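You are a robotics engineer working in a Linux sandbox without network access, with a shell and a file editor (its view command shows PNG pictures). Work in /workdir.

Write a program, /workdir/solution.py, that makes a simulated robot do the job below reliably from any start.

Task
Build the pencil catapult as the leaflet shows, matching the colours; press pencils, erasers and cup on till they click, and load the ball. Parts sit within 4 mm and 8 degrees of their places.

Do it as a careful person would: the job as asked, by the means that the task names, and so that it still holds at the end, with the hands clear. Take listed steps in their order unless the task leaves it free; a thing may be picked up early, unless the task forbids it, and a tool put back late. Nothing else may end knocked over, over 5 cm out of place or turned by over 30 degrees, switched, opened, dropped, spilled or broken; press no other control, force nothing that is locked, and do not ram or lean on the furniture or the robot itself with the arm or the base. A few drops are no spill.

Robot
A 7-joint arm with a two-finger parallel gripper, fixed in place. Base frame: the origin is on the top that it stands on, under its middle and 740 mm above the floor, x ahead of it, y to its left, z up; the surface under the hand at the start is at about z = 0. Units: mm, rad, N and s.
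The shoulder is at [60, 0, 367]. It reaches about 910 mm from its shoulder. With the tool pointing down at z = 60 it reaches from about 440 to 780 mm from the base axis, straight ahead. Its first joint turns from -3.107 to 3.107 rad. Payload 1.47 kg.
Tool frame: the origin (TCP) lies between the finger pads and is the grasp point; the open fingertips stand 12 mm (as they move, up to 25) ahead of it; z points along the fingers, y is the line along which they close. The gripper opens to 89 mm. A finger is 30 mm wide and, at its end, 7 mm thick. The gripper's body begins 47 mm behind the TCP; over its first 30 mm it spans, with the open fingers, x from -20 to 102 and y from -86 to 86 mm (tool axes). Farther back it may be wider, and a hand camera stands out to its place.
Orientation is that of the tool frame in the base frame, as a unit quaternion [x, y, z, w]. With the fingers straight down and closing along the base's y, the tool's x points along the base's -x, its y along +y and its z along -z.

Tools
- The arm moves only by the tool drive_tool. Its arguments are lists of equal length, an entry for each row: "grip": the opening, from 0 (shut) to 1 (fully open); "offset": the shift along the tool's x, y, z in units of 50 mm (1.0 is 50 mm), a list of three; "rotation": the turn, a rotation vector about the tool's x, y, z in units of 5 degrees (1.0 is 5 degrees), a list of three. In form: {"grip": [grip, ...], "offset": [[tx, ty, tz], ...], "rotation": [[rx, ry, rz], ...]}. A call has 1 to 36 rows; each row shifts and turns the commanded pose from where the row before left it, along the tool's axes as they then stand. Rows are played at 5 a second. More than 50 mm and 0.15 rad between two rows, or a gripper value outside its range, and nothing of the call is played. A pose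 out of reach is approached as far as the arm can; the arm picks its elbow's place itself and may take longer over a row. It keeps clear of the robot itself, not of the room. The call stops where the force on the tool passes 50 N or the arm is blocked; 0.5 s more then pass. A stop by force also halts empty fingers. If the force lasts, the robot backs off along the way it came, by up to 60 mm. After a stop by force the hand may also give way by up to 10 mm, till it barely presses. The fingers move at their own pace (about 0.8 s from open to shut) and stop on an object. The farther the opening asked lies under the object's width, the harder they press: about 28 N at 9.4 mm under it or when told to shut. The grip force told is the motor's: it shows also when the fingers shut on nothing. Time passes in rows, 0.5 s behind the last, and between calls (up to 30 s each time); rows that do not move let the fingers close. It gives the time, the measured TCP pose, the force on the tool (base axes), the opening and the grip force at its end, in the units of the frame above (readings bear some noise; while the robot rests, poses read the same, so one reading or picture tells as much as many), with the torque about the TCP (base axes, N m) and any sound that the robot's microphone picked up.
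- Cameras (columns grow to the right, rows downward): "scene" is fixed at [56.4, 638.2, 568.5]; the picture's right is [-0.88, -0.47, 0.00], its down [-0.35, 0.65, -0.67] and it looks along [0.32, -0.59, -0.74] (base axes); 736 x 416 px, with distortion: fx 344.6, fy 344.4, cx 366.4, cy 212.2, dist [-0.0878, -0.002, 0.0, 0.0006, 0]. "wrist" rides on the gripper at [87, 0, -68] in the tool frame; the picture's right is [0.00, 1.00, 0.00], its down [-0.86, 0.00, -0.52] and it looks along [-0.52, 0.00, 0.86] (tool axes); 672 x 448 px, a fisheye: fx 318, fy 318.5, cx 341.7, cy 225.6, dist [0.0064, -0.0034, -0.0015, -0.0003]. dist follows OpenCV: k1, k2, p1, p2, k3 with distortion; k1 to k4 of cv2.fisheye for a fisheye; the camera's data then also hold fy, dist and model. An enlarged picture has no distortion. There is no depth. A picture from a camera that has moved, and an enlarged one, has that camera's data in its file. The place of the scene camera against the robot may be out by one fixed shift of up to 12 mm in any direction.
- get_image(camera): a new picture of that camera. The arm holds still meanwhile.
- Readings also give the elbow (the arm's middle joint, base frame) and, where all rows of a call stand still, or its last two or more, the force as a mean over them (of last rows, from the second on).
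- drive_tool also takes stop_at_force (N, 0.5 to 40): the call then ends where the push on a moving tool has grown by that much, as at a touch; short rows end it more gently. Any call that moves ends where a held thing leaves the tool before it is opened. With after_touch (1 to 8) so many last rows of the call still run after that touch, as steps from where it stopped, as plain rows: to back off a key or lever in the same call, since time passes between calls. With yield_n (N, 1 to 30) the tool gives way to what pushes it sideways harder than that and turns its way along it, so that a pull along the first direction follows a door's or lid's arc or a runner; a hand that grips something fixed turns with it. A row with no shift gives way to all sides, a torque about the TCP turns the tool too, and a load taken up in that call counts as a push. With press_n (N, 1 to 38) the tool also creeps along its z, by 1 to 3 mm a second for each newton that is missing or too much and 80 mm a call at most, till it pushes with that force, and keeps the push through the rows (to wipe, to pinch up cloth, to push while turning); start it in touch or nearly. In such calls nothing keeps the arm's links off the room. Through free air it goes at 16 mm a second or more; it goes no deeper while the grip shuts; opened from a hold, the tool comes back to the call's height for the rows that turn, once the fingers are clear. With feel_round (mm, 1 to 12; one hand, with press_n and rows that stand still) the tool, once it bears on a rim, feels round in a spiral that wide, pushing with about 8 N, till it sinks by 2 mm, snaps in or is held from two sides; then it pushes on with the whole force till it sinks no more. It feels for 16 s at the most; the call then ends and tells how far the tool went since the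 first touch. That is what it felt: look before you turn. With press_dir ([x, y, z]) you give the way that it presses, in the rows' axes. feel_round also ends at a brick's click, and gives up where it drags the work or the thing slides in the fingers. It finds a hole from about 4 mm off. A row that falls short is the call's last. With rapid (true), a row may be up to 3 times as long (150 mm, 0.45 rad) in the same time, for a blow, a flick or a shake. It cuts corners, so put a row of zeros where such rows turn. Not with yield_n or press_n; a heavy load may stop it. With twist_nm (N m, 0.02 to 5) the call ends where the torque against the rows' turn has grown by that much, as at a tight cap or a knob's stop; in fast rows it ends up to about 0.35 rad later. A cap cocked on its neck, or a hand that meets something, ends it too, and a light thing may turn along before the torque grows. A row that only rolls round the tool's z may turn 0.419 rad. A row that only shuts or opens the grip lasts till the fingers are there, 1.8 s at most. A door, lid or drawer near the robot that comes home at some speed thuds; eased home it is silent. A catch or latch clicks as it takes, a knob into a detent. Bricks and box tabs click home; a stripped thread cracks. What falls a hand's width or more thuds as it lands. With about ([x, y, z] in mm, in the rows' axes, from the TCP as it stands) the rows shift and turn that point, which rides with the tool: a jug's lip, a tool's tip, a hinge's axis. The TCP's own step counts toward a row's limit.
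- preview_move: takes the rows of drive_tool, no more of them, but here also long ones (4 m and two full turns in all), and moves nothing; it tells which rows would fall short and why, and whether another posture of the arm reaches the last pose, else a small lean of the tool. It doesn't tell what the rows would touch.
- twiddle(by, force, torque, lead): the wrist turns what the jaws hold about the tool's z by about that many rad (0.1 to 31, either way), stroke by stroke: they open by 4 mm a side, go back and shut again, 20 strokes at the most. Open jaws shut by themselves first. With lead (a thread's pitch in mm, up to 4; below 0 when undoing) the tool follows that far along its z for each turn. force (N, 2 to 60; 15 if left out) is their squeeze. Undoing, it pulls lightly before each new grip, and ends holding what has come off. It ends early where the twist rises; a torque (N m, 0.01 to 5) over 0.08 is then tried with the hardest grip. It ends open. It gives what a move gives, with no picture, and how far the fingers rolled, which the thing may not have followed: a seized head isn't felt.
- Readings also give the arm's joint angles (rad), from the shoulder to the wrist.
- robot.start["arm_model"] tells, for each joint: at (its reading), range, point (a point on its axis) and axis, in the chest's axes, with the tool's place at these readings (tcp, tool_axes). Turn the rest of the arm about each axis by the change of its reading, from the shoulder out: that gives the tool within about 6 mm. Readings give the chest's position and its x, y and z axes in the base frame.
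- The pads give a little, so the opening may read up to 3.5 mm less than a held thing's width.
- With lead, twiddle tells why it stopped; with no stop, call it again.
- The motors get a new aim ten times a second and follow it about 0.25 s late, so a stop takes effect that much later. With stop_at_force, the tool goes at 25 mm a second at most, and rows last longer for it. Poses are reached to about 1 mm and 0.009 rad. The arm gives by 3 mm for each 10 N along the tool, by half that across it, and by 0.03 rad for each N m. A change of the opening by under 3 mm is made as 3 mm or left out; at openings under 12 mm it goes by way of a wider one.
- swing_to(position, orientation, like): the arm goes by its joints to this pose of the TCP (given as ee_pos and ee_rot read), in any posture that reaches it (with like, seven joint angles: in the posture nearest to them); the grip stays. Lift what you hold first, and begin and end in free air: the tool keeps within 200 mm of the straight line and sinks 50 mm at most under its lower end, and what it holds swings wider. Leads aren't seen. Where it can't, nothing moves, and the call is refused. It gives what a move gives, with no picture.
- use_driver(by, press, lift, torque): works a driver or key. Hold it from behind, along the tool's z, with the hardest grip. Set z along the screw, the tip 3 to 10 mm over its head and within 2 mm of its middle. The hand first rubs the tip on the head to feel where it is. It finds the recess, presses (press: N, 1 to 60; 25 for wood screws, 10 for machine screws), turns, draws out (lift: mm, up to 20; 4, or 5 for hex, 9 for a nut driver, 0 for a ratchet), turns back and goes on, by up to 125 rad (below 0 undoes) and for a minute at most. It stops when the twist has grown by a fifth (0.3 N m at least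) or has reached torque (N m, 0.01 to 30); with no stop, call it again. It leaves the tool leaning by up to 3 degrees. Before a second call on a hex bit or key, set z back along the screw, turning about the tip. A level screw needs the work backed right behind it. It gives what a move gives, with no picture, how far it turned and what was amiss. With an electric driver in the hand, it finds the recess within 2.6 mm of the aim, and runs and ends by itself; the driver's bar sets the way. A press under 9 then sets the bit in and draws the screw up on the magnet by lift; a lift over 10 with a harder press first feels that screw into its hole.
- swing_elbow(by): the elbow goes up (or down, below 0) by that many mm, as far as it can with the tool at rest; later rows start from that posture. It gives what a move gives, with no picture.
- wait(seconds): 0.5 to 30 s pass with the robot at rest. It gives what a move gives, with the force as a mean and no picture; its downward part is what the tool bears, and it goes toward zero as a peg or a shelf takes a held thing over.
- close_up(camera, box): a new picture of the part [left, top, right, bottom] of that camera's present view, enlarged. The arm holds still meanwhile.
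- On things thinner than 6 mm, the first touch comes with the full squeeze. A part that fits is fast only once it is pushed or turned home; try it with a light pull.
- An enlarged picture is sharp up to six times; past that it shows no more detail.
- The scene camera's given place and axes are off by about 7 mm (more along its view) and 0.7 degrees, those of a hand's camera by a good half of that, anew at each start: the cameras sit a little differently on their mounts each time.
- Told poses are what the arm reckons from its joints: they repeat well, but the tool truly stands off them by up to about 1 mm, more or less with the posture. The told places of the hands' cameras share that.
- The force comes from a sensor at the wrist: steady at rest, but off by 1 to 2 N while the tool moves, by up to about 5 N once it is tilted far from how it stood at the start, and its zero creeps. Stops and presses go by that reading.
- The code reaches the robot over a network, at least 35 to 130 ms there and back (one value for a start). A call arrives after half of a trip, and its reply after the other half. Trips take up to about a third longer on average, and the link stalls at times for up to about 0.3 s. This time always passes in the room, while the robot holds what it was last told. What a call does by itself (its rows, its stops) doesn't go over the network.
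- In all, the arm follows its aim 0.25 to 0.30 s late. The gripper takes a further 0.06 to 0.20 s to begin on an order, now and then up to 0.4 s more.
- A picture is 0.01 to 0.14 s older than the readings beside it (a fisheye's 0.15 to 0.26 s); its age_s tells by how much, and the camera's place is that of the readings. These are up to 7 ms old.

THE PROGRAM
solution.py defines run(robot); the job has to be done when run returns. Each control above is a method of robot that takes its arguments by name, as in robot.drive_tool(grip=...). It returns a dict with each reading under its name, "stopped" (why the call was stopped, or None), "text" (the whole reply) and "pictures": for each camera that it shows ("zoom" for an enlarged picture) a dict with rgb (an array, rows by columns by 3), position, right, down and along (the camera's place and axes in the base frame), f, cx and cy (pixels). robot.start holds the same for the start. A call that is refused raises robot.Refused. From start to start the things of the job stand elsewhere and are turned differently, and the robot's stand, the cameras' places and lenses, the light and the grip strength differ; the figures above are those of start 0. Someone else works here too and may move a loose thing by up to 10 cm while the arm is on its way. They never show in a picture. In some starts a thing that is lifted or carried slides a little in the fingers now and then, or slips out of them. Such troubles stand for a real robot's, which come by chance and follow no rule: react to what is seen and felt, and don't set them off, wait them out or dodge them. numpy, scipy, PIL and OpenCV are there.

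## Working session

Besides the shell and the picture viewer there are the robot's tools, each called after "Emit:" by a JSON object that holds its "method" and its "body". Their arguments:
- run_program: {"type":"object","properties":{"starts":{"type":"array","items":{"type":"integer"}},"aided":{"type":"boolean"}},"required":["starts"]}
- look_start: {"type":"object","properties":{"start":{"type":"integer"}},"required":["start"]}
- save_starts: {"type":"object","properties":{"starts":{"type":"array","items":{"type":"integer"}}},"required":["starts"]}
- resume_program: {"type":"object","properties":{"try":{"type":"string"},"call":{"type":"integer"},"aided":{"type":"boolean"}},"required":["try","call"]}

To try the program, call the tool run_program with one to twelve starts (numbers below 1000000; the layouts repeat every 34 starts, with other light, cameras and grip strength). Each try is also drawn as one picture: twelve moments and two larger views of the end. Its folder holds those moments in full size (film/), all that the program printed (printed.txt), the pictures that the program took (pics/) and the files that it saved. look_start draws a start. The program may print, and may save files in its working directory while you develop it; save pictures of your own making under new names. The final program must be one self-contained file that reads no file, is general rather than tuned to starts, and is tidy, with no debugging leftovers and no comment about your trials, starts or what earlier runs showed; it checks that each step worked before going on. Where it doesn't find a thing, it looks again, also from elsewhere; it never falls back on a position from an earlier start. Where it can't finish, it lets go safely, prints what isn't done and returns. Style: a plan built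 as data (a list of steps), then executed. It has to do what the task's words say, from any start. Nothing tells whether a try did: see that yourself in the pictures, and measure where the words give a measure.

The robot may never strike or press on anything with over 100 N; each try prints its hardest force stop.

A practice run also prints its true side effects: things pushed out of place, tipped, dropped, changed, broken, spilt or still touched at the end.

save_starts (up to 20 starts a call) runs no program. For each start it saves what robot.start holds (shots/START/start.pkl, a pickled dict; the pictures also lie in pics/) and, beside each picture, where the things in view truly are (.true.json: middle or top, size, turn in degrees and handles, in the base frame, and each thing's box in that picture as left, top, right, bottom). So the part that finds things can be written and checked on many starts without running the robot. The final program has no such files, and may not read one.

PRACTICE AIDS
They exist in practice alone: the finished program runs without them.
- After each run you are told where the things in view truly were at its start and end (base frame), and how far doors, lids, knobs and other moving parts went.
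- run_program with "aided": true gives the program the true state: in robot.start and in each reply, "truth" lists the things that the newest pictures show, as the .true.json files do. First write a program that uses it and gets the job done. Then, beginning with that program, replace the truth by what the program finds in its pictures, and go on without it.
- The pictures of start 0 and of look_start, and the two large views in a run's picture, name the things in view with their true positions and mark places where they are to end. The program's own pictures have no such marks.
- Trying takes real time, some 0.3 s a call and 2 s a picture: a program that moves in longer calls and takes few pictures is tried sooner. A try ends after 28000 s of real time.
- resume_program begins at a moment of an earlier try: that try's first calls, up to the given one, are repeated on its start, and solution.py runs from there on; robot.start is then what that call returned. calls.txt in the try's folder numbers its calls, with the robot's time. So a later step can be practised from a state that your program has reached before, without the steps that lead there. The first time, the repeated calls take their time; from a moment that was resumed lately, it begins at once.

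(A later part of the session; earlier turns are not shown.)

```bash
cd /workdir && cat src/10_geometry.py src/20_kit.py src/25_shapes.py src/30_hand.py
```

```text
"""Builds the pencil catapult of the leaflet.

The program finds the kit by its four coloured sockets, calibrates the hand camera on them and
maps the loose parts. It then works through PLAN: each part is measured, gripped, measured again
in the hand, fitted, and checked. Lengths are mm. Poses are 4 x 4 matrices in the kit's frame:
origin on the table under the middle of the base, x toward the leaflet, y toward the arm's post.
"""
import contextlib
import functools
import itertools
import re
from dataclasses import dataclass, replace

import cv2
import numpy as np
from scipy.optimize import least_squares
from scipy.spatial.transform import Rotation

EX, EY, UP = np.eye(3)


class Trouble(Exception):
    """An attempt did not work out."""


# ---------------------------------------------------------------------------------- geometry

def frame(place=(0, 0, 0), axes=np.eye(3)):
    pose = np.eye(4)
    pose[:3, :3], pose[:3, 3] = axes, place
    return pose


def turn(axis, degrees):
    return Rotation.from_rotvec(unit(axis) * np.radians(degrees)).as_matrix()


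def unit(v):
    v = np.asarray(v, float)
    return v / np.maximum(np.linalg.norm(v, axis=-1, keepdims=True), 1e-9)


def norm(v):
    return np.linalg.norm(v, axis=-1)


def apply(pose, points):
    return np.asarray(points, float) @ pose[:3, :3].T + pose[:3, 3]


def inverse(pose):
    return frame(-pose[:3, :3].T @ pose[:3, 3], pose[:3, :3].T)


def shifted(pose, by):
    return frame(pose[:3, 3] + by, pose[:3, :3])


def nudge(six):
    """The pose of a shift (mm) and a rotation vector (rad)."""
    return frame(six[:3], Rotation.from_rotvec(six[3:]).as_matrix())


def rotvec(axes):
    return Rotation.from_matrix(axes).as_rotvec()


def angle(a, b):
    return np.degrees(np.arccos(np.clip(unit(a) @ unit(b), -1, 1)))


def swing_onto(a, b):
    """The least rotation that takes direction a to direction b."""
    normal = np.cross(a, b)
    if norm(normal) < 1e-6:
        normal = np.cross(a, EX if abs(a[0]) < 0.9 else EY)
    return turn(normal, angle(a, b))


def pointing_down(yaw, tilt=0):
    """Tool axes with the camera toward yaw; a tilt above 0 leans the hand away from the camera."""
    return turn(UP, yaw) @ np.diag([1., -1, -1]) @ turn(EY, tilt)


def circle(radius, z, count=32, x=0, y=0):
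    a = np.linspace(0, 2 * np.pi, count, endpoint=False)
    return np.c_[x + radius * np.cos(a), y + radius * np.sin(a), np.full(count, float(z))]


@dataclass
class Solid:
    """A box whose upright edges may be rounded, up to a cylinder."""
    pose: np.ndarray
    half: np.ndarray
    rounding: float = 0

    def moved(self, pose):
        return Solid(pose @ self.pose, self.half, self.rounding)

    def grown(self, by):
        return Solid(self.pose, self.half + by, self.rounding and self.rounding + by)

    def skin(self, spacing):
        """Points on the surface."""
        ticks = [np.linspace(-h, h, int(np.ceil(2 * h / spacing)) + 1) for h in self.half]
        grid = np.stack(np.meshgrid(*ticks), -1).reshape(-1, 3)
        grid = grid[(abs(grid) >= self.half - 1e-6).any(1)]
        if self.rounding:
            core = np.clip(grid[:, :2], self.rounding - self.half[:2], self.half[:2] - self.rounding)
            rest = grid[:, :2] - core
            grid[:, :2] = core + unit(rest) * abs(rest).max(1, keepdims=True)
        return apply(self.pose, grid)


def box(x, y, z, rounding=0):
    span = np.sort([x, y, z], 1).astype(float)
    return Solid(frame(span.mean(1)), (span[:, 1] - span[:, 0]) / 2, rounding)


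def rod(x, y, radius, z):
    return box((x - radius, x + radius), (y - radius, y + radius), z, radius)


class Obstacles:
    """A set of solids that answers distance and line-of-sight questions."""

    def __init__(self, solids):
        self.solids = list(solids)
        back = np.array([inverse(s.pose) for s in self.solids])
        self.axes, self.origin = back[:, :3, :3], back[:, :3, 3]
        self.half = np.array([s.half for s in self.solids])
        self.rounding = np.array([s.rounding for s in self.solids], float)

    def local(self, points, some=slice(None)):
        return points @ self.axes[some].transpose(0, 2, 1) + self.origin[some, None]

    def distances(self, points, some=slice(None)):
        """Signed distances, solids by points."""
        over = abs(self.local(points, some)) - self.half[some, None]
        rounding = self.rounding[some, None]
        x, y, z = over[..., 0] + rounding, over[..., 1] + rounding, over[..., 2]
        side = np.hypot(np.maximum(x, 0), np.maximum(y, 0)) + np.minimum(np.maximum(x, y), 0) - rounding
        return np.hypot(np.maximum(side, 0), np.maximum(z, 0)) + np.minimum(np.maximum(side, z), 0)

    def nearest(self, points):
        """For each of many points, the distance to the nearest solid, if that is under 15."""
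        gaps = np.full(len(points), 15.)
        for k, solid in enumerate(self.solids):
            extent = abs(solid.pose[:3, :3]) @ solid.half + 15
            some = np.flatnonzero(abs(points[:, 1] - solid.pose[1, 3]) < extent[1])
            some = some[(abs(points[some] - solid.pose[:3, 3]) < extent).all(1)]
            gaps[some] = np.minimum(gaps[some], self.distances(points[some], [k])[0])
        return gaps

    def clearance(self, points, radii=0., enough=15.):
        """The least gap between the solids and a cluster of balls, up to enough."""
        middle = points.mean(0)
        extent = (norm(points - middle) + radii).max()
        near = np.flatnonzero(self.distances(middle[None])[:, 0] < extent + enough)
        return min(enough, (self.distances(points, near) - radii).min()) if len(near) else enough

    def free_share(self, eye, points):
        """How much of the way from the eye to each point is free."""
        start = self.local(eye[None])
        way = self.local(points) - start
        way[abs(way) < 1e-9] = 1e-9
        a, b = (-self.half[:, None] - start) / way, (self.half[:, None] - start) / way
        enter, leave = np.minimum(a, b).max(2), np.maximum(a, b).min(2)
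        return np.where((enter < leave) & (leave > 0), enter, 1).min(0, initial=1)

    def hides(self, eye, points, short=1.5):
        return self.free_share(eye, points + unit(eye - points) * short) < 1


# ------------------------------------------------------------------ the kit and its surroundings

TRAY_TOP, BASE_TOP, PENCIL_TIP = 11, 28, 118
SOCKETS = {'blue': (36, -53), 'green': (36, 3), 'yellow': (-36, -53), 'red': (-36, 3)}
RING_RADIUS, LEAFLET_FOOT = 13.85, 155
HOLDERS = {'blue': (95, 240), 'green': (95, -240), 'yellow': (95, -180), 'red': (95, 180)}
PEGS = [(x, s * y) for x, y in ((85, 300), (30, 300), (-130, 180), (-130, 240)) for s in (1, -1)]
FLOORS = [box((-900, 360), (-600, 630), (-40, 0)),
          box((-169, 129.5), (-349, 349), (0, TRAY_TOP)),
          box((-60, 60), (-110, 110), (TRAY_TOP, BASE_TOP))]
RESTS = ([box((-65, -35), (s * y - 5, s * y + 5), (TRAY_TOP, 19)) for y in (191, 219) for s in (1, -1)]
         + [box((-132, -102), (y - 5, y + 5), (TRAY_TOP, 23.3)) for y in (-64.5, 64.5)]
         + [box((-71, 71), y, (TRAY_TOP, 21)) for y in ((-121, -78), (-12, 12), (78, 121))])
NEST = [box((-14, 14), (9.5, 14), (0, 4)).moved(frame((-65, -299, TRAY_TOP), turn(UP, yaw))) for yaw in range(0, 360, 90)]
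FIXTURES = (RESTS + NEST + [box((-16, 16), (74, 95), (BASE_TOP, 72))]
            + [box((x - 13, x + 13), (y - 13, y + 13), (TRAY_TOP, 30.5)) for x, y in HOLDERS.values()]
            + [rod(x, y, 5, (TRAY_TOP, 23)) for x, y in PEGS])
ROOM = [box((-74, 207), (-580, -384), (0, 90), rounding=15),
        box((360, 500), (-900, 900), (0, 1500)), box((-900, 500), (630, 800), (0, 1500))]
STAND = [box((-200, 141), (-132, 217), (74, 100)), rod(20, 0, 125, (0, 74)),
         rod(60, 0, 64, (100, 125)), rod(60, 0, 50, (125, 250)),
         rod(60, 0, 70, (250, 430)), rod(-95, 168, 50, (100, 1200))]


def over_work(points):
    """Whether any of the points is over the base's sockets or its post."""
    return bool(((abs(points[:, 0]) < 55) & (abs(points[:, 1] - 15) < 90)).any())


def floor_height(points):
    return np.max([(s.pose[2, 3] + s.half[2]) * (abs(points[..., :2] - s.pose[:2, 3]) <= s.half[:2]).all(-1)
                   for s in FLOORS], 0)


# -------------------------------------------------------------------------------------- the parts

@dataclass
class Grip:
    """A way to grip. The fingers close along the pose's y on a line along its z, within span.

    reaches: how far the pads may stand out beyond that line; None lays it across their middle.
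    """
    pose: np.ndarray
    width: float
    span: tuple
    reaches: tuple


@dataclass
class Rim:
    """An edge on a level face that looks up (side 1) or down (-1), with the colour on its left as seen."""
    path: np.ndarray
    side: int
    colour: str


def round_rim(radius, z, side, colour, x=0):
    """The edge of a disc, or with a radius below 0, of a hole."""
    loop = circle(abs(radius), z, x=x)[::int(-side * np.sign(radius))]
    return Rim(np.vstack([loop, loop[:1]]), side, colour)


@dataclass(eq=False)
class Shape:
    """A kind of part, upright in its own frame.

    hulls: its convex pieces, as (corners, colour). rims: its Rims. solids: the room it takes.
    spins: in how many turns about z it looks the same. reversible: whether it does so upside down.
    tips: whether it also rests steadily when tipped over about its y.
    crown: for a push fit, the opening at which the fingertips can press on its top.
    soft: whether a grip flattens it.
    """
    name: str
    colour: str
    hulls: list
    rims: list
    solids: list
    grips: list
    spins: int = 24
    reversible: bool = False
    tips: bool = True
    crown: float = 0
    soft: bool = False

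    def __post_init__(self):
        self.corners = np.vstack([corners for corners, _ in self.hulls])
        self.middle = (self.corners.min(0) + self.corners.max(0)) / 2
        self.skin = np.vstack([solid.skin(4) for solid in self.solids])
        self.core = np.vstack([solid.grown(-2).skin(4) for solid in self.solids])
        self.round = self.spins > 2

    def squeezed_width(self, width):
        return width - min(8, 0.3 * width) * self.soft

    def squeezed(self, way, share):
        """The shape as it looks when pressed to a share of its width along a direction."""
        def press(points):
            return points - (1 - share) * np.outer((points - self.middle) @ way, way)

        return replace(self, hulls=[(press(corners), colour) for corners, colour in self.hulls],
                       rims=[replace(rim, path=press(rim.path)) for rim in self.rims])

    def about_middle(self, axes):
        return frame(self.middle - axes @ self.middle, axes)

    def variants(self, pose):
        """The poses that look like the given one; a round part's first has its y level."""
        if self.round and abs(pose[2, 2]) < 0.999:
            pose = pose @ frame(axes=turn(UP, np.degrees(np.arctan2(pose[2, 1], pose[2, 0]))))
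        flips = [np.eye(3), turn(EX, 180)][:1 + self.reversible]
        return [pose @ self.about_middle(turn(UP, 360 * k / self.spins) @ flip)
                for k in range(self.spins) for flip in flips]


def turned(*profile, x=0):
    return np.vstack([circle(radius, z, x=x) for radius, z in profile])


def slab(x, y, z):
    return np.array(list(itertools.product(x, y, z)), float)


def lengthwise(z):
    return frame((0, 0, z), turn(EY, 90))


def sleeve_grips(width, span, height):
    """Across a short cylinder, or else from end to end."""
    return [Grip(frame(), width, span, (None, 7, 4.5)),
            Grip(frame((0, 0, height / 2), turn(EX, 90)), height, (-7, 7), (7, 5))]


def pencil(colour):
    hulls = [(turned((5.35, 0), (5.35, 87.8)), colour), (turned((5, 87.8), (2.6, 97.2)), 'cork'),
             (turned((2.6, 97.2), (1.1, 103.2)), colour)]
    solids = [rod(0, 0, 5.4, (0, 92)), rod(0, 0, 3.8, (92, 98)), rod(0, 0, 2.2, (98, 103.5))]
    grips = [Grip(frame(), 10.4, span, (None, 4)) for span in ((38, 87), (0, 50))]
    return Shape(f'{colour} pencil', colour, hulls, [], solids, grips)


def eraser(colour):
    hulls = [(turned((8.45, 0), (8.45, 28.5), (4, 36.5)), colour)]
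    solids = [rod(0, 0, 8.3, (0, 31)), rod(0, 0, 6, (31, 36.5))]
    return Shape(f'{colour} eraser', colour, hulls, [round_rim(-5.8, 0, -1, colour)], solids,
                 sleeve_grips(16.4, (3, 28), 36.5), soft=True)


def bar(name, colour, height, pieces, grips, reversible):
    rims = [round_rim(-6.1, z, side, colour, x) for x in (-28, 28) for z, side in ((0, -1), (height, 1))]
    if len(pieces) > 1:
        rims += [Rim(slab([-4.3 * s], (10 * s, -10 * s), [height]), 1, colour) for s in (1, -1)]
    return Shape(name, colour, [(slab(x, (-11, 11), z), colour) for x, z in pieces], rims,
                 [box((-43, 43), (-11, 11), (0, height))], grips, 2, reversible, tips=height > 12)


def throwing_arm():
    beam, hub = ((-74.6, 123.3), (-8, 8), (-4.2, 4.6)), ((-8.7, 8.7), (-22.8, 22.8), (-6.1, 6.1))
    hulls = [(slab(*beam), 'wood'), (slab(*hub), 'wood'), (turned((11.1, 4.6), (11.1, 8.1), x=-63.3), 'red'),
             (turned((3.7, -50.5), (3.7, 50.5)) @ turn(EX, 90).T, 'yellow')]
    solids = [box(*beam), box(*hub), box((-3.7, 3.7), (-52, 52), (-3.7, 3.7)),
              rod(-63.3, 0, 11.1, (4.6, 8.1)), rod(ARM_PEG[0], 0, 3.1, (4.6, 11.4))]
    rims = [round_rim(11.1, 8.1, 1, 'red', -63.3), round_rim(3.1, 11.4, 1, 'cork', ARM_PEG[0])]
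    return Shape('throwing arm', 'wood', hulls, rims, solids, [Grip(lengthwise(3), 16, (12, 66), (9, 6.5))], 1, tips=False)


def leaflet():
    """The leaning sheet, known by its edges and by the plan view that is printed on it."""
    lean = frame(axes=turn(EY, 28))
    plan_view = apply(lean, slab([0], (-190.5, -63), (12, 82.5)))
    edges = apply(lean, np.array([(0, -210, 180), (0, -210, 0), (0, 210, 0), (0, 210, 180)]))
    solids = [box((-1, 4), (-213, 213), (0, 300)).moved(lean), box((21, 186), (-200, 200), (0, 20))]
    return Shape('leaflet', 'white', [(plan_view, 'wood')], [Rim(edges, 1, 'white')], solids, [])


ARM_PEG = np.array([109.4, 0, 4.6])
PENCIL, ERASER = ({colour: make(colour) for colour in SOCKETS} for make in (pencil, eraser))
TUBE = Shape('tube', 'black', [(turned((8.85, 0), (8.85, 35.6)), 'black')],
             [round_rim(6.1, 0.5, -1, 'bore'), round_rim(6.1, 35.1, 1, 'bore')], [rod(0, 0, 8.8, (0, 35.6))],
             sleeve_grips(17.4, (3, 35), 35.6), reversible=True)
BLOCK = bar('block', 'wood', 17.5, [((-43, -4.3), (0, 17.5)), ((4.3, 43), (0, 17.5)), ((-4.3, 4.3), (0, 8.5))],
            [Grip(lengthwise(12), 22, (-43.5, 43.5), (9, 6, 3)),
             Grip(lengthwise(8.75) @ frame(axes=turn(UP, 90)), 17.5, (-43.5, 43.5), (8,))], False)
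KEEPER = bar('keeper', 'white', 8, [((-43, 43), (0, 8))],
             [Grip(lengthwise(6.5), 22, (-43.5, 43.5), (4.5,)),
              Grip(lengthwise(4) @ frame(axes=turn(UP, 90)), 8, (-43.5, 43.5), (8,))], True)
THROWER, LEAFLET = throwing_arm(), leaflet()
CUP = Shape('cup', 'orange', [(turned((15.9, 0), (15.9, 20)), 'orange')],
            [round_rim(-13.5, 20, 1, 'orange'), round_rim(-3.4, 0, -1, 'orange')], [rod(0, 0, 16, (0, 20))],
            [Grip(frame(), 31.8, (4, 19), (None, 9))], crown=22)
BALL = Shape('ball', 'cork', [(turned(*(11.3 * circle(1, 0, 24)[:13, 1::-1])), 'cork')], [],
             [rod(0, 0, 7, (-11, 11)), rod(0, 0, 11, (-6, 6))], [Grip(frame(), 22.4, (-5, 4), (None, 7))],
             tips=False)

RING = {colour: Shape(f'{colour} socket', colour, [(turned((RING_RADIUS, -0.1), (RING_RADIUS, 0)), colour)], [],
                      [rod(0, 0, RING_RADIUS, (-5, 0))], []) for colour in SOCKETS}


@dataclass(eq=False)
class Thing:
    """A part in the room. Its pose is None while its place is not known."""
    shape: Shape
    pose: np.ndarray = None
    last_place: np.ndarray = None
    fitted: bool = False

    @property
    def place(self):
        return self.last_place if self.pose is None else apply(self.pose, self.shape.middle)

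    @property
    def solids(self):
        return [] if self.pose is None else [solid.moved(self.pose) for solid in self.shape.solids]

    def settle(self, pose):
        self.pose = frame(pose[:3, 3]) if self.shape is BALL else pose

    def lose(self):
        self.last_place, self.pose, self.fitted = self.place, None, False


# ------------------------------------------------------------------------- the hand and the arm

FULL_OPENING, PAD_HALF_WIDTH, PAD_HEEL = 89, 15.5, -15
HAND_BODY = [box((-22, 22), (-52, 52), (-75, -46), rounding=10), box((-32, 32), (-52, 52), (-125, -75), rounding=15),
             box((-38, 38), (-47, 47), (-158, -125), rounding=25), box((-39, 39), (-54, 39), (-190, -158), rounding=35),
             box((-59, -30), (-17, 17), (-123, -84)),
             box((-16, 16), (-15, 15), (-28, 1)).moved(frame((87, 0, -68), turn(EY, -31))),
             box((-80, -16), (-7, 7), (-28, -15)).moved(frame((87, 0, -68), turn(EY, -31)))]


def fingertip(opening):
    """How far the fingertips stand ahead of the TCP."""
    return np.sqrt(55 ** 2 - (opening / 2 - 9) ** 2) - 30


def fingers(opening):
    """Pads, finger bones, knuckles and links."""
    y, tip, wide = opening / 2, fingertip(opening), (-PAD_HALF_WIDTH, PAD_HALF_WIDTH)
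    link = np.interp(opening, (0, 16, 89), (53, 60, 86))
    pieces = [(wide, (y, y + 7), (tip - 40, tip)), ((-10, 10), (y + 7, y + 13.5), (tip - 40, tip - 11)),
              ((-15, 15), (y, y + 20), (tip - 56, tip - 40)), ((-15, 15), (y, y + 34), (-50, tip - 56)),
              ((-9, 9), (y + 20, link), (-75, tip - 62))]
    return [box(x, np.multiply(side, across), z) for x, across, z in pieces for side in (1, -1)]


class Hand:
    """The hand's shape at a given opening."""

    @staticmethod
    @functools.cache
    def clusters(opening):
        """Surface points, in clusters, with the margin that each has to keep."""
        groups = ((fingers(opening)[:4], 4, 0), (fingers(opening)[4:], 7, 2), (HAND_BODY[:5], 10, 3), (HAND_BODY[5:], 10, 4))
        return [(np.vstack([s.skin(spacing) for s in solids]), margin) for solids, spacing, margin in groups]

    @staticmethod
    @functools.cache
    def screen(opening):
        return Obstacles(s.grown(0.6) for s in fingers(opening) + HAND_BODY[:1])

    @classmethod
    def clearance(cls, obstacles, pose, opening):
        least = np.inf
        for points, margin in cls.clusters(round(opening)):
            least = min(least, obstacles.clearance(apply(pose, points), margin))
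            if least < 0:
                break
        return least


class Kinematics:
    """Forward and inverse kinematics in the robot's base frame, for many postures at once."""
    LINK_RADII = np.array([55, 52, 55, 50, 48, 48, 48, 50, 46, 46, 44, 42.])
    SHOULDER = ((60, 80), (120, 35))

    def __init__(self, start):
        model, chest = start['arm_model'], np.array(start['chest position'])
        self.at, self.range = np.array(model['at']), np.array(model['range'])
        self.axis, self.point = unit(model['axis']), np.array(model['point']) + chest
        axes = Rotation.from_matrix(np.transpose(model['tool_axes'])).as_matrix()
        self.tool = frame(model['tcp'] + chest, axes)
        self.skew = np.array([np.cross(np.eye(3), a) for a in self.axis])

    def forward(self, joints):
        """The tool's poses, and the joints' axes and points."""
        by = (np.atleast_2d(joints) - self.at)[:, :, None, None]
        turns = np.eye(3) + np.sin(by) * self.skew + (1 - np.cos(by)) * (self.skew @ self.skew)
        chain = np.zeros((len(by), 8, 4, 4)) + np.eye(4)
        chain[:, 1:, :3, :3], chain[:, 1:, :3, 3] = turns, self.point - (turns @ self.point[..., None])[..., 0]
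        for k in range(2, 8):
            chain[:, k] = chain[:, k - 1] @ chain[:, k]
        hinges, points = ((chain[:, :7, :3, :3] @ vectors[..., None])[..., 0] for vectors in (self.axis, self.point))
        return chain[:, 7] @ self.tool, hinges, points + chain[:, :7, :3, 3]

    def solve(self, goals, seeds, elbow_pull=0.3, rounds=30):
        """Postures near the seeds that reach the goals, and which of them do so within range."""
        joints = np.array(seeds, float)
        for k in range(rounds + 1):
            poses, hinges, points = self.forward(joints)
            error = np.c_[(goals[:, :3, 3] - poses[:, :3, 3]) / 300,
                          rotvec(goals[:, :3, :3] @ poses[:, :3, :3].transpose(0, 2, 1))]
            if k == rounds or not elbow_pull and abs(error).max() < 1e-4:
                break
            slope = np.concatenate([np.cross(hinges, poses[:, None, :3, 3] - points) / 300, hinges], 2)
            wish = np.zeros_like(joints)
            if k < rounds - 5:
                wish[:, 2] = -elbow_pull * joints[:, 2]
                wish[:, 4::2] = 4 * elbow_pull * (np.clip(joints[:, 4::2], -2.5, 2.5) - joints[:, 4::2])
            gram = slope.transpose(0, 2, 1) @ slope + 5e-4 * np.eye(6)
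            rest = error[..., None] - slope.transpose(0, 2, 1) @ wish[..., None]
            step = wish + (slope @ np.linalg.solve(gram, rest))[..., 0]
            joints += step / np.maximum(1, abs(step).max(1, keepdims=True) / 0.5)
            if elbow_pull:
                joints[:, ::2] = (joints[:, ::2] + np.pi) % (2 * np.pi) - np.pi
        inside = ((joints > self.range[:, 0] + 0.1) & (joints < self.range[:, 1] - 0.1)).all(1)
        return joints, inside & (norm(error) < 0.003) & (self.stretch(points) < 643)

    @staticmethod
    def stretch(points):
        return norm(points[:, 5] - points[:, 1])

    def postures(self, goals):
        """For each goal, the elbow-up postures that reach it, one for each way of holding the wrist."""
        if not len(goals):
            return []
        goals = np.array(goals)
        wrists = ((0, 0.9), (1.6, 1.2), (-1.6, 1.2), (0, -0.8))
        behind = goals[:, :3, 3] - 200 * goals[:, :3, 2] - self.point[0]
        seeds = np.array([[np.arctan2(y, x), 0.3, 0, 2, roll, pitch, 0]
                          for x, y, _ in behind for roll, pitch in wrists])
        goals = np.repeat(goals, len(wrists), 0)
        rest = self.forward(seeds)[0][:, :3, :3].transpose(0, 2, 1) @ goals[:, :3, :3]
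        seeds[:, 6] = np.arctan2(rest[:, 1, 0] - rest[:, 0, 1], rest[:, 0, 0] + rest[:, 1, 1])
        joints, good = self.solve(goals, seeds)
        good &= (abs(joints[:, 2]) < 0.8) & (joints[:, 3] > 0.5)
        return [list(q[ok]) for q, ok in zip(joints.reshape(-1, len(wrists), 7), good.reshape(-1, len(wrists)))]

    def links(self, joints):
        """The middles of balls (LINK_RADII) that cover the arm from the elbow to the flange, and their gap to the shoulder."""
        (pose,), (hinge,), (point,) = self.forward(joints)
        wrist, tcp, ahead = point[5], pose[:3, 3], pose[:3, 2]
        forearm = [wrist - hinge[4] * back for back in (240, 170, 110, 50)]
        balls = np.array([(point[1] + 2 * point[3]) / 3, point[3], wrist - hinge[4] * 320] + forearm
                         + [wrist, wrist + hinge[5] * 35, wrist - hinge[5] * 35, tcp - ahead * 255, tcp - ahead * 205])
        return balls, min((norm(balls - point[1] - hinge[1] * out) - self.LINK_RADII - radius)[4:].min()
                          for out, radius in self.SHOULDER)

    def strain(self, joints):
        """A cost that grows toward the joints' ends, a stretched arm and a straight wrist."""
        room = np.minimum(joints - self.range[:, 0], self.range[:, 1] - joints)
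        stretch = self.stretch(self.forward(joints)[2])[0]
        return (np.maximum(0, 0.5 - room).sum() * 4 + max(0, stretch - 610) / 15
                + max(0, 0.25 - abs(joints[5])) * 3 + 0.2 * abs(joints[4]))
```

```bash
cd /workdir && cat src/35_view.py src/37_fit.py src/38_search.py
```

```text
# --------------------------------------------------------------------------------------- pictures

def camera_pose(picture):
    axes = np.column_stack([picture[k] for k in ('right', 'down', 'along')])
    return frame(picture['position'], Rotation.from_matrix(axes).as_matrix())


class View:
    """A picture with its camera, placed in the kit's frame by the arm's present calibration."""

    def __init__(self, picture, arm, told=None, on_hand=True):
        self.arm, self.on_hand = arm, on_hand
        self.rgb = cv2.GaussianBlur(picture['rgb'].astype(np.float32), (0, 0), 0.7)
        self.told = camera_pose(picture) if told is None else told
        self.tool, self.opening = arm.told, arm.opening
        self.focal = np.array([picture['f'], picture.get('fy', picture['f'])])
        self.centre = np.array([picture['cx'], picture['cy']])
        self.fisheye = picture.get('model') == 'fisheye'
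        self.dist = np.array(picture.get('dist', np.zeros(5)), float)

    @property
    def pose(self):
        pose = inverse(self.arm.kit) @ self.told
        return pose @ self.arm.camera_error if self.on_hand else pose

    @property
    def eye(self):
        return self.pose[:3, 3]

    def project(self, points):
        return self.project_local(apply(inverse(self.pose), points))

    def project_local(self, local):
        flat, depth, k = local[..., :2], local[..., 2:], self.dist
        if self.fisheye:
            radius = norm(flat)[..., None] + 1e-9
            a = np.arctan2(radius, depth)
            return flat / radius * a * np.polyval([*k[3::-1], 1], a * a) * self.focal + self.centre
        flat = flat / np.maximum(depth, 1)
        square = np.minimum((flat ** 2).sum(-1, keepdims=True), 3)
        return flat * (1 + k[0] * square + k[1] * square ** 2) * self.focal + self.centre

    def rays(self, pixels):
        pixels = np.array(pixels, float).reshape(-1, 1, 2)
        matrix = np.array([[self.focal[0], 0, self.centre[0]], [0, self.focal[1], self.centre[1]], [0, 0, 1]])
        undistort = cv2.fisheye.undistortPoints if self.fisheye else cv2.undistortPoints
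        flat = undistort(pixels, matrix, self.dist).reshape(-1, 2)
        return unit(np.c_[flat, np.ones(len(flat))]) @ self.pose[:3, :3].T

    def on_level(self, pixels, z):
        rays = self.rays(pixels)
        return self.eye + rays * ((z - self.eye[2]) / np.minimum(rays[:, 2:], -0.05))

    def contains(self, pixels, border=3):
        size = np.array(self.rgb.shape[1::-1])
        inside = ((pixels > border) & (pixels < size - 1 - border)).all(-1)
        return inside & (norm((pixels - self.centre) / self.focal) < 1.03) if self.fisheye else inside

    def mm_per_pixel(self, point):
        return norm(point - self.eye) / self.focal[0]

    def screened(self, points, screens):
        """Which points lie behind the fingers or the given obstacles."""
        hidden = screens.hides(self.eye, points) if screens else np.zeros(len(points), bool)
        if self.on_hand:
            to_tool = inverse(self.tool) @ self.arm.kit
            hidden |= Hand.screen(round(self.opening)).hides(apply(to_tool, self.eye), apply(to_tool, points), 0)
        return hidden


def sample(image, pixels):
    pixels = np.asarray(pixels, np.float32)
    return cv2.remap(image, pixels[..., 0], pixels[..., 1], cv2.INTER_LINEAR, borderMode=cv2.BORDER_REPLICATE)


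def blobs(mask):
    """The middles and areas of a mask's connected pieces."""
    _, _, stats, middles = cv2.connectedComponentsWithStats(mask.astype(np.uint8), connectivity=4)
    return middles[1:], stats[1:, cv2.CC_STAT_AREA]


def spot_sockets(view):
    """The kit's pose in the view's frame from the pattern of its coloured rings, or None."""
    hue, saturation, _ = cv2.split(cv2.cvtColor(view.rgb / 255, cv2.COLOR_RGB2HSV))
    ranges = {'blue': (222, 22, 0.5), 'green': (145, 35, 0.3), 'yellow': (55, 22, 0.5), 'red': (0, 22, 0.35)}
    spots = []
    for colour in SOCKETS:
        middle, spread, least = ranges[colour]
        tinted = abs((hue - middle + 180) % 360 - 180) < spread
        middles, areas = map(np.concatenate, zip(*[blobs(tinted & (saturation > least * k)) for k in (1, 0.65)]))
        if not (areas > 8).any():
            return None
        places = view.on_level(middles[areas > 8], BASE_TOP)
        sizes = areas[areas > 8] * view.mm_per_pixel(places) ** 2 / abs(unit(places - view.eye)[:, 2])
        spots.append(places[(sizes > 150) & (sizes < 1100)] @ [1, 1j, 0])
    pattern = np.array(list(SOCKETS.values())) @ [1, 1j]
    best, least = None, 4
    for first, second in itertools.product(spots[0], spots[3]):
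        spin = (second - first) / (pattern[3] - pattern[0])
        if abs(abs(spin) - 1) < 0.08 and len(spots[1]) and len(spots[2]):
            origin = first - spin * pattern[0]
            miss = max(abs(spots[k] - origin - spin * pattern[k]).min() for k in (1, 2))
            if miss < least:
                best, least = frame((origin.real, origin.imag, 0), turn(UP, np.angle(spin, deg=True))), miss
    return best


def ring_middle(view, middle):
    """The pixel of a ring's middle, from its outer edge; None if the edge is not seen as a circle."""
    middle, spokes = np.array(middle, float), circle(1, 0, 48)
    design = np.c_[spokes[:, :2], np.ones(len(spokes))]
    for span in (4.5, 2.5, 1.6):
        radii = RING_RADIUS + np.linspace(-span, span, 19)
        colours = sample(view.rgb, view.project(middle + spokes[:, None] * radii[:, None]))
        colours = colours / (colours.sum(2, keepdims=True) + 1) if span > 4 else colours
        slope = norm(np.diff(colours, axis=1))
        weight = np.maximum(slope - 0.6 * slope.max(1, keepdims=True), 0) + 1e-9
        edges = weight @ (radii[1:] + radii[:-1]) / 2 / weight.sum(1)
        fit = least_squares(lambda x: design @ x - edges, [0, 0, RING_RADIUS], loss='cauchy', f_scale=0.25)
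        middle[:2] += fit.x[:2]
    good = np.percentile(abs(fit.fun), 70) < 0.4 and abs(fit.x[2] - RING_RADIUS) < 0.7
    return view.project(middle) if good else None


def strongest_step(slope, offsets):
    """For each row of slopes, the place of its peak to a fraction of a step."""
    peak = slope[:, 1:-1].argmax(1) + 1
    before, top, after = (np.take_along_axis(slope, (peak + k)[:, None], 1)[:, 0] for k in (-1, 0, 1))
    between = np.clip(0.5 * (before - after) / np.minimum(before - 2 * top + after, -1e-9), -1, 1)
    return offsets[peak] + between * (offsets[1] - offsets[0]), top


def finger_edges(arm, views):
    """Points on the open fingers' outline (tool frame), with their pixels and the outline's normals there."""
    y, tip = views[0].opening / 2, fingertip(views[0].opening)
    lines = [((-10, y, tip - 0.25), (8, y, tip - 0.25), (0, -1, 0)),
             ((-14.8, y, tip - 8), (-14.8, y, tip - 32), (0, -1, 0)),
             ((14.7, y + 3, tip - 0.6), (14.7, y + 5.5, tip - 0.6), (0, 0, 1))]
    grey = np.mean([view.rgb.mean(2) for view in views], 0)
    to_camera, offsets, found = inverse(arm.mount @ arm.camera_error), np.arange(-8, 8.1, 0.5), []
    for (start, end, outward), side in itertools.product(lines, ([1, 1, 1], [1, -1, 1])):
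        points = np.linspace(start, end, 5) * side
        pixels, beyond = (views[0].project_local(apply(to_camera, points + np.multiply(outward, side) * by))
                          for by in (0, 1))
        along = unit(pixels[-1] - pixels[0])
        normal = unit(beyond[2] - pixels[2] - along * ((beyond[2] - pixels[2]) @ along))
        profile = sample(grey, pixels[:, None] + offsets[:, None] * normal)
        places, _ = strongest_step(np.gradient(profile, axis=1), offsets)
        found += [(point, pixel + place * normal, normal) for point, pixel, place in zip(points, pixels, places)]
    return [np.array(column) for column in zip(*found)]


def calibrate(arm, views, with_fingers=False):
    """Fits the kit's pose and the hand camera's mounting error to the rings and the fingers."""
    rings = np.array([(*place, BASE_TOP) for place in SOCKETS.values()], float)
    seen = []
    for view in views:
        offset = spot_sockets(view)
        for ring in rings:
            pixel = ring_middle(view, ring if offset is None else apply(offset, ring))
            if pixel is not None:
                seen.append((view, ring, pixel, view.mm_per_pixel(ring)))
    if len(seen) < 3:
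        raise Trouble('the sockets are not in sight')
    mounts = np.array([inverse(view.tool) @ view.told for view in views])
    arm.mount = frame(mounts[:, :3, 3].mean(0), Rotation.from_matrix(mounts[:, :3, :3]).mean().as_matrix())
    if with_fingers:
        points, pixels, normals = finger_edges(arm, views)

    def poses(x):
        return arm.kit @ frame(x[:3], turn(UP, x[3])), nudge(np.r_[x[4:7], np.radians(x[7:])])

    def misses(x):
        kit, error = poses(x)
        found = [(v.project_local(apply(inverse(v.told @ error) @ kit, ring)) - pixel) * scale / 0.3
                 for v, ring, pixel, scale in seen]
        if with_fingers:
            off = views[0].project_local(apply(inverse(arm.mount @ error), points)) - pixels
            found.append((off * normals).sum(1) / 0.4)
        return np.r_[np.concatenate(found), kit[2, 3] / 0.7, x[4:7] / 4, x[7:] / 0.4]

    fit = least_squares(misses, np.zeros(10), loss='soft_l1', f_scale=2)
    arm.kit, arm.camera_error = poses(fit.x)


# ------------------------------------------------------------------ fitting shapes to the pictures

# The ranges of log(red / green), log(blue / green) and log(brightness / that of the base's top).
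COLOURS = {'red': ((0.5, 9), (-0.45, 0.3), (-2.6, 9)), 'green': ((-9, -0.5), (-1.3, -0.18), (-2.6, 9)),
           'blue': ((-9, -0.1), (0.36, 9), (-2.6, 9)), 'yellow': ((-0.12, 0.24), (-9, -0.66), (-2.2, 9)),
           'orange': ((0.33, 0.9), (-9, -0.5), (-2.2, 9)), 'cork': ((0.09, 0.22), (-0.55, -0.3), (-1.5, 0.2)),
           'wood': ((-0.05, 0.14), (-0.4, -0.12), (-1.4, 0.5)), 'white': ((-0.15, -0.04), (-0.08, 0.08), (-0.7, 0.8)),
           'black': ((-0.16, 0), (-0.1, 0.1), (-9, -1.05)), 'bore': ((-0.3, 0.3), (-0.4, 0.2), (-9, -1.8)),
           'hole': ((-0.35, 0.35), (-0.7, 0.2), (-9, -0.85))}
# How much wider those ranges are from close by for the glossy tubes, which mirror what is around them.
MIRRORED = np.array([(-0.5, 0.5), (-0.6, 0.7), (0, 0.5)])
GROUND = Obstacles(FLOORS + RESTS)
VIEW_PLAY = 0.35


def tones(rgb):
    """Two hues and the brightness, as logarithms, of white-balanced colours. In the dark, hues fade to grey."""
    logs = np.log(rgb + 4)
    level = logs.mean(-1, keepdims=True) - np.log(140)
    hues, slack = logs[..., ::2] - logs[..., 1:2], 0.4 * np.clip(-1.35 - level, 0, 0.7)
    return np.concatenate([hues - np.clip(hues - (-0.09, 0), -slack, slack), level], -1)


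def likeness(tone, ranges):
    outside = np.maximum(np.maximum(ranges[..., 0] - tone, tone - ranges[..., 1]), 0)
    soft = np.array([0.05, 0.07, 0.35]) + 0.25 * np.clip(abs(ranges).min(-1), 0, 0.5) * [1, 1, 0]
    return np.exp(-0.5 * ((outside / soft) ** 2).sum(-1))


def outline(shape, pose, view, screens):
    """A shape's visible edges: points in its frame, outward normals in the picture, colour ranges, which are rims."""
    to_camera = inverse(view.pose) @ pose
    eye = inverse(to_camera)[:3, 3]

    def flat(points):
        local = apply(to_camera, points)
        return local[:, :2] / np.maximum(local[:, 2:], 5)

    loops = [corners[cv2.convexHull(flat(corners).astype(np.float32), returnPoints=False)[:, 0]]
             for corners, _ in shape.hulls]
    curves = [(np.vstack([loop, loop[:1]]), colour) for loop, (_, colour) in zip(loops, shape.hulls)]
    curves += [(rim.path, rim.colour) for rim in shape.rims if unit(eye - rim.path.mean(0))[2] * rim.side > 0.25]
    points, ways, ranges, rims = [], [], [], []
    for k, (path, colour) in enumerate(curves):
        sides = np.diff(path, axis=0)
        run = np.r_[0, np.cumsum(norm(np.diff(flat(path), axis=0)))] * norm(eye - path.mean(0))
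        count = int(np.clip(run[-1] / 2.2, 8, 90))
        index, share = np.divmod(np.interp((np.arange(count) + 0.5) / count * run[-1], run, range(len(run))), 1)
        found = path[index.astype(int)] + share[:, None] * sides[index.astype(int)]
        free = np.ones(count, bool)
        for other in (loops[:k] + loops[k + 1:] if k < len(loops) else ()):
            way, off = unit(flat(np.roll(other, -1, 0)) - flat(other)), flat(found)[:, None] - flat(other)
            free &= (way[:, 0] * off[..., 1] - way[:, 1] * off[..., 0]).min(1) < -0.7 / norm(eye)
        points.append(found[free])
        ways.append(unit(sides[index.astype(int)][free]))
        ranges.append(np.tile(COLOURS[colour], (free.sum(), 1, 1)))
        rims.append(np.full(free.sum(), k >= len(loops)))
    points, ways, ranges, rims = map(np.concatenate, (points, ways, ranges, rims))
    if shape is TUBE and not view.fisheye:
        ranges, rims = ranges + MIRRORED, np.ones_like(rims)
    pixels = view.project_local(apply(to_camera, points))
    normals = unit(view.project_local(apply(to_camera, points + 0.1 * ways)) - pixels)[:, ::-1] * [1, -1]
    seen = view.contains(pixels) & (apply(to_camera, points)[:, 2] > 10)
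    seen &= ~view.screened(apply(pose, points), screens)
    return points[seen], normals[seen], ranges[seen], rims[seen]


def edge_scores(view, pixels, normals, ranges, rims, span):
    """Offsets along the normals (pixels), and how much each looks like the part's edge (0 to 1)."""
    step = max(0.5, span / 16)
    reach, gap = int(max(span / step, 4)), int(np.ceil(1.4 / step))
    offsets = np.arange(-reach - gap, reach + gap + 1) * step
    tone = tones(sample(view.rgb, pixels[:, None] + offsets[:, None] * normals[:, None]) * view.arm.gains)
    like = likeness(tone, ranges[:, None])
    level = np.exp(tone[..., 2:] / 2)
    look = np.concatenate([tone[..., :2] * level * 1.3, level * 1.4], -1)
    inner, outer = slice(0, -2 * gap), slice(2 * gap, None)
    contrast = norm(look[:, inner] - look[:, outer])
    scores = contrast ** 2 / (contrast ** 2 + 0.1 ** 2) * like[:, inner] * (1 - np.where(rims, 0.2, 0.6)[:, None] * like[:, outer])
    sharp = norm(np.gradient(look, axis=1))[:, gap:-gap] * 2 * gap
    peaks = cv2.dilate(sharp, np.ones((1, 2 * gap + 1)))
    return offsets[gap:-gap], scores * (sharp / (peaks + 1e-9)) ** 3


@dataclass
class Fit:
    """A pose, the share of its outline that lies on edges (in all, and in the worst view), and that outline's size."""
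    pose: np.ndarray
    support: float = 0
    worst: float = 0
    count: int = 0

    @property
    def evidence(self):
        return (self.support - 0.5) * self.count

    def merit(self, shape):
        """The support, with a little favour for the right way up."""
        up = abs(self.pose[2, 2]) if shape.reversible else self.pose[2, 2]
        return self.support + 0.04 * (np.sign(up) if abs(up) > 0.97 else 0)


def fit_shape(shape, pose, views, screens, spans, freedom, pivot=None, resting=False):
    """Draws a shape's outline onto the edges in the views, looking within spans (mm) one after another.

    freedom: how far it is likely to be off along (mm) and about (degrees) the pivot's axes.
    resting: whether it lies on the ground.
    Of two close views the first may shift a little, since the arm's errors vary with its posture.
    """
    pivot = frame(apply(pose, shape.middle)) if pivot is None else pivot
    start, state = pose, np.zeros(8)
    freedom = np.r_[freedom[:3], np.radians(freedom[3:]), VIEW_PLAY, VIEW_PLAY]

    def posed(state):
        return pivot @ nudge(state[:6]) @ inverse(pivot) @ start

    for span in spans:
        pose, nudged = posed(state), [posed(state + d) for d in np.eye(6, 8) * 1e-3]
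        lines = []
        for view in views:
            points, normals, ranges, rims = outline(shape, pose, view, screens)
            if len(points):
                scale, pixels = view.mm_per_pixel(apply(pose, shape.middle)), view.project(apply(pose, points))
                moved = view.project(np.array([apply(p, points) for p in nudged]))
                shifts = view is not views[-1] and not view.fisheye
                offsets, scores = edge_scores(view, pixels + shifts * state[6:] / scale, normals, ranges, rims, span / scale)
                slopes = np.c_[((moved - pixels) * normals).sum(2).T * 1e3 * scale, shifts * normals]
                lines.append((slopes, offsets * scale, scores, scale))
        if not lines:
            return Fit(pose)
        change = np.zeros(8)
        if resting:
            gaps = GROUND.distances(apply(pose, shape.skin)).min(0)
            low = shape.skin[gaps < gaps.min() + 4]
            gaps, *lifted = (GROUND.distances(apply(p, low)).min(0) for p in [pose] + nudged)
            lifts = (np.array(lifted + [gaps, gaps]) - gaps).T * 1e3
        for width in span * np.array([0.6, 0.5, 0.4, 0.3, 0.25, 0.2]):
            gram, pull = np.diag(freedom ** -2.), -state / freedom ** 2
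            for slopes, offsets, scores, scale in lines:
                spread = max(width, 0.8 * scale)
                weights = scores ** 2 * np.exp(-0.5 * ((offsets - (slopes @ change)[:, None]) / spread) ** 2)
                best = weights.max(1)
                trust = best / (best + 0.1) / (0.3 + spread) ** 2
                gram += slopes.T * trust @ slopes
                pull += slopes.T * trust @ (weights @ offsets / (weights.sum(1) + 1e-12))
            if resting:
                now = gaps + lifts @ change
                touching = now <= max(0, now.min())
                trust = touching * 30 / np.sqrt(touching.sum()) / (1 + max(0, now.min() / width) ** 4) / (0.3 + width) ** 2
                gram += lifts.T * trust @ lifts
                pull -= lifts.T * trust @ gaps
            change = np.linalg.solve(gram, pull)
        state += change
    hits = [np.minimum(2 * (scores * (abs(offsets - (slopes @ change)[:, None]) < 0.45 + 0.7 * scale)).max(1), 1)
            for slopes, offsets, scores, scale in lines]
    worst = min((part.mean() for part in hits if len(part) >= 12), default=0)
    return Fit(posed(state), np.concatenate(hits).mean(), worst, sum(map(len, hits)))


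def grounded(shape, place, axes):
    """The pose in which a shape with these axes rests on the floor, with its middle over a place."""
    height = floor_height(place) - ((shape.corners - shape.middle) @ axes[2]).min()
    return frame((*place[:2], height) - axes @ shape.middle, axes)


def fit_loose(shape, pose, views, screens, good):
    """Fits a loose part near a pose, either way round, and in other attitudes too unless its support is good."""
    def best(poses):
        fits = [fit_shape(shape, start, views, screens, (7, 4, 2, 1.2, 0.8), (6, 6, 4, 15, 15, 15), resting=True)
                for start in poses]
        return max(fits, key=lambda fit: fit.merit(shape))

    def both_ways(pose):
        return [pose, pose @ shape.about_middle(turn(EX, 180))][:2 - shape.reversible]

    fit = best(both_ways(pose))
    if fit.support >= good or shape is BALL:
        return fit
    place = apply(fit.pose, shape.middle)
    if shape.round:
        leans = [turn(UP, yaw) @ turn(EY, lean) for yaw in range(0, 360, 45) for lean in (50, 90, 130)[:3 - shape.reversible]]
        others = ([grounded(shape, place + aside, np.eye(3)) for aside in (0, *circle(9, 0, 6))]
                  + [frame(place - axes @ shape.middle, axes) for axes in leans])
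    else:
        level = turn(UP, np.degrees(np.arctan2(fit.pose[1, 0], fit.pose[0, 0])))
        others = [grounded(shape, place, level @ turn(EX, roll)) for roll in (0, 90, 180, 270)]
    return best(both_ways(best([fit.pose] + others).pose))


def fit_held(shape, pose, tool, view, screens):
    """Fits a part in the fingers near a pose."""
    pivot = tool @ frame((0, 0, 14))
    tight = fit_shape(shape, pose, [view], screens, (2, 1.2, 0.8), (0.6, 0.3, 0.6, 0.5, 1.5, 0.5), pivot)
    loose = fit_shape(shape, pose, [view], screens, (8, 5, 3, 1.5, 0.8), (4, 0.3, 4, 0.5, 10, 0.5), pivot)
    return loose if loose.support > tight.support + 0.12 else tight


def fit_slid(shape, pose, tool, view, screens, sideways):
    """Fits a part that has slid down between the pads or swung, and perhaps moved sideways by one of some shifts."""
    across = unit(np.cross(tool[:3, 1], -UP) + 1e-3 * tool[:3, 0])
    pivot = frame(apply(tool, 14 * UP), np.c_[across, tool[:3, 1], np.cross(across, tool[:3, 1])])

    def best(starts, spans, count):
        fits = [fit_shape(shape, start, [view], screens, spans, (len(sideways), 0.3, 5, 0.5, 6, 0.5), pivot) for start in starts]
        return sorted(fits, key=lambda fit: -fit.evidence)[:count]

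    fits = best([pivot @ frame((x, 0, z), turn(EY, tilt)) @ inverse(pivot) @ pose for x in sideways for z in range(0, 33, 8)
                 for tilt in ((0,) if shape is BALL else (0, -15, 15, -30, 30, -50, 50))], (6, 4, 2), 5)
    return best([fit.pose for fit in fits], (3, 1.5, 0.8), 1)[0]


class Volume:
    """Cells over the table, with the share of the views in which each shows each colour."""
    CELL = 3

    def __init__(self, views, solids, low, high):
        self.low = np.array(low, float)
        self.size = ((high - self.low) // self.CELL + 1).astype(int)
        self.strides = np.array([1, self.size[0], self.size[0] * self.size[1]])
        self.cells = np.indices(self.size[::-1]).reshape(3, -1)[::-1].T
        self.points = (self.low + self.cells * self.CELL).astype(np.float32)
        self.votes = {colour: np.zeros(len(self.cells), np.float32) for colour in COLOURS}
        seen, obstacles = np.full(len(self.cells), 2e-6, np.float32), Obstacles(solids)
        for view in views:
            distance = norm(self.points - view.eye)
            some = np.flatnonzero(distance < 560)
            pixels = view.project(self.points[some])
            inside = view.contains(pixels)
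            some, (x, y) = some[inside], np.rint(pixels[inside]).astype(int).T
            visible = distance[some] < self.depths(view, obstacles)[y // 4, x // 4] + 1
            some, x, y = some[visible], x[visible], y[visible]
            weight = distance[some] ** -2
            seen[some] += weight
            tone = tones(view.rgb * view.arm.gains).astype(np.float32)
            for colour, ranges in COLOURS.items():
                low, high = np.transpose(ranges) + np.outer([-1, 1], [0.03, 0.04, 0.1])
                self.votes[colour][some] += weight * (cv2.inRange(tone, low, high)[y, x] > 0)
        for votes in self.votes.values():
            votes /= seen

    @staticmethod
    def depths(view, obstacles):
        """For every fourth pixel, the distance to the first known thing; 0 on the fingers."""
        rows, columns = np.mgrid[1.5:view.rgb.shape[0]:4, 1.5:view.rgb.shape[1]:4]
        ends = view.eye + 600 * view.rays(np.c_[columns.ravel(), rows.ravel()])
        depths = 600 * obstacles.free_share(view.eye, ends) * ~view.screened(ends, None)
        return cv2.erode(depths.reshape(rows.shape), np.ones((2, 2)))

    @staticmethod
    @functools.cache
    def template(shape):
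        """Points about the shape's middle that should show a colour, or not: (points, colour, weight)."""
        lattice = np.random.default_rng(0).uniform(shape.corners.min(0) - 8, shape.corners.max(0) + 8, (20000, 3))
        depth = Obstacles(shape.solids).distances(lattice).min(0)
        groups, inside = [(lattice[(depth > 4) & (depth < 8)][:50], shape.colour, -0.7)], depth < -1.3
        holes = [rim.path.mean(0) for rim in shape.rims if shape.spins == 2 and len(rim.path) > 2]
        for x, y, _ in holes:
            inside &= norm(lattice[:, :2] - (x, y)) > 9
        for colour in {colour for _, colour in shape.hulls}:
            within = [((lattice > c.min(0)) & (lattice < c.max(0))).all(1) for c, own in shape.hulls if own == colour]
            groups.append((lattice[inside & np.any(within, 0)][:40], colour, 1 if colour == shape.colour else 0.3))
        for x, y, z in holes:
            groups += [(circle(2.5, z, 5, x, y), 'hole', 0.3), (circle(9, z, 8, x, y), 'hole', -0.3)]
        return [(points - shape.middle, colour, weight) for points, colour, weight in groups]

    @staticmethod
    def attitudes(shape):
        """The ways in which a shape can stand, lie or lean."""
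        if shape is BALL:
            return [np.eye(3)]
        if not shape.round:
            return [turn(UP, yaw) @ turn(EX, roll) for yaw in range(0, 360 // shape.spins, 12)
                    for roll in (0, 90, 180, 270)[:4 - 2 * shape.reversible]]
        leans = [turn(UP, yaw) @ turn(EY, lean) for yaw in range(0, 360, 15)
                 for lean in (90, 68, 40, 112, 140)[:5 - 2 * shape.reversible]]
        return [np.eye(3), turn(EY, 180)][:2 - shape.reversible] + leans

    def match(self, shape, cells, axes):
        return sum(weight * self.votes[colour].take(
            cells[:, None] + np.rint(points @ axes.T / self.CELL).astype(int) @ self.strides, mode='clip').mean(1)
            for points, colour, weight in self.template(shape))

    def score(self, shape, pose):
        cell = np.rint((apply(pose, shape.middle) - self.low) / self.CELL).astype(int) @ self.strides
        return self.match(shape, np.array([cell]), pose[:3, :3])[0]

    def guesses(self, shape, solids, count):
        """The poses at which a shape fits the colours best, away from the known solids."""
        votes = self.votes[shape.colour]
        seeds = np.flatnonzero((votes > 0.45) & (self.cells.sum(1) % 2 == 0))
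        if len(seeds) > 6000:
            seeds = seeds[(self.cells[seeds, 0] % 2 == 0) & (self.points[seeds, 2] < 42)]
        if not len(seeds):
            return []
        obstacles = Obstacles(solids)
        seeds = seeds[obstacles.distances(self.points[seeds]).min(0) > 2]
        floors = floor_height(self.points[seeds])
        rise = np.where(obstacles.distances(self.points[seeds]).min(0) < self.points[seeds, 2] - floors - 1, 99, 4)
        found = []
        for axes in self.attitudes(shape):
            bottoms = self.points[seeds, 2] + ((shape.corners - shape.middle) @ axes[2]).min()
            some = seeds[(bottoms > -3) & (bottoms - floors > -3 - 20 * (0.1 < abs(axes[2, 2]) < 0.9)) & (bottoms - floors < rise)]
            score = self.match(shape, some, axes)
            found += [(score[k], self.points[some[k]], axes) for k in np.argsort(-score)[:60] if score[k] > 0.2]
        chosen = []
        for _, place, axes in sorted(found, key=lambda option: -option[0]):
            near = [other for at, other in chosen if norm(at - place) < 16]
            main = 2 if shape.round else 0
            if len(near) < 2 and all(angle(other[:, main], axes[:, main]) > 35
                                     or angle(other[:, 2], axes[:, 2]) > 35 for other in near):
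                chosen.append((place, axes))
            if len(chosen) == count:
                break
        standing = [grounded(shape, place, np.eye(3)) for place, axes in chosen if shape.round and axes[2, 2] < 1]
        return [frame(place - axes @ shape.middle, axes) for place, axes in chosen] + standing
```

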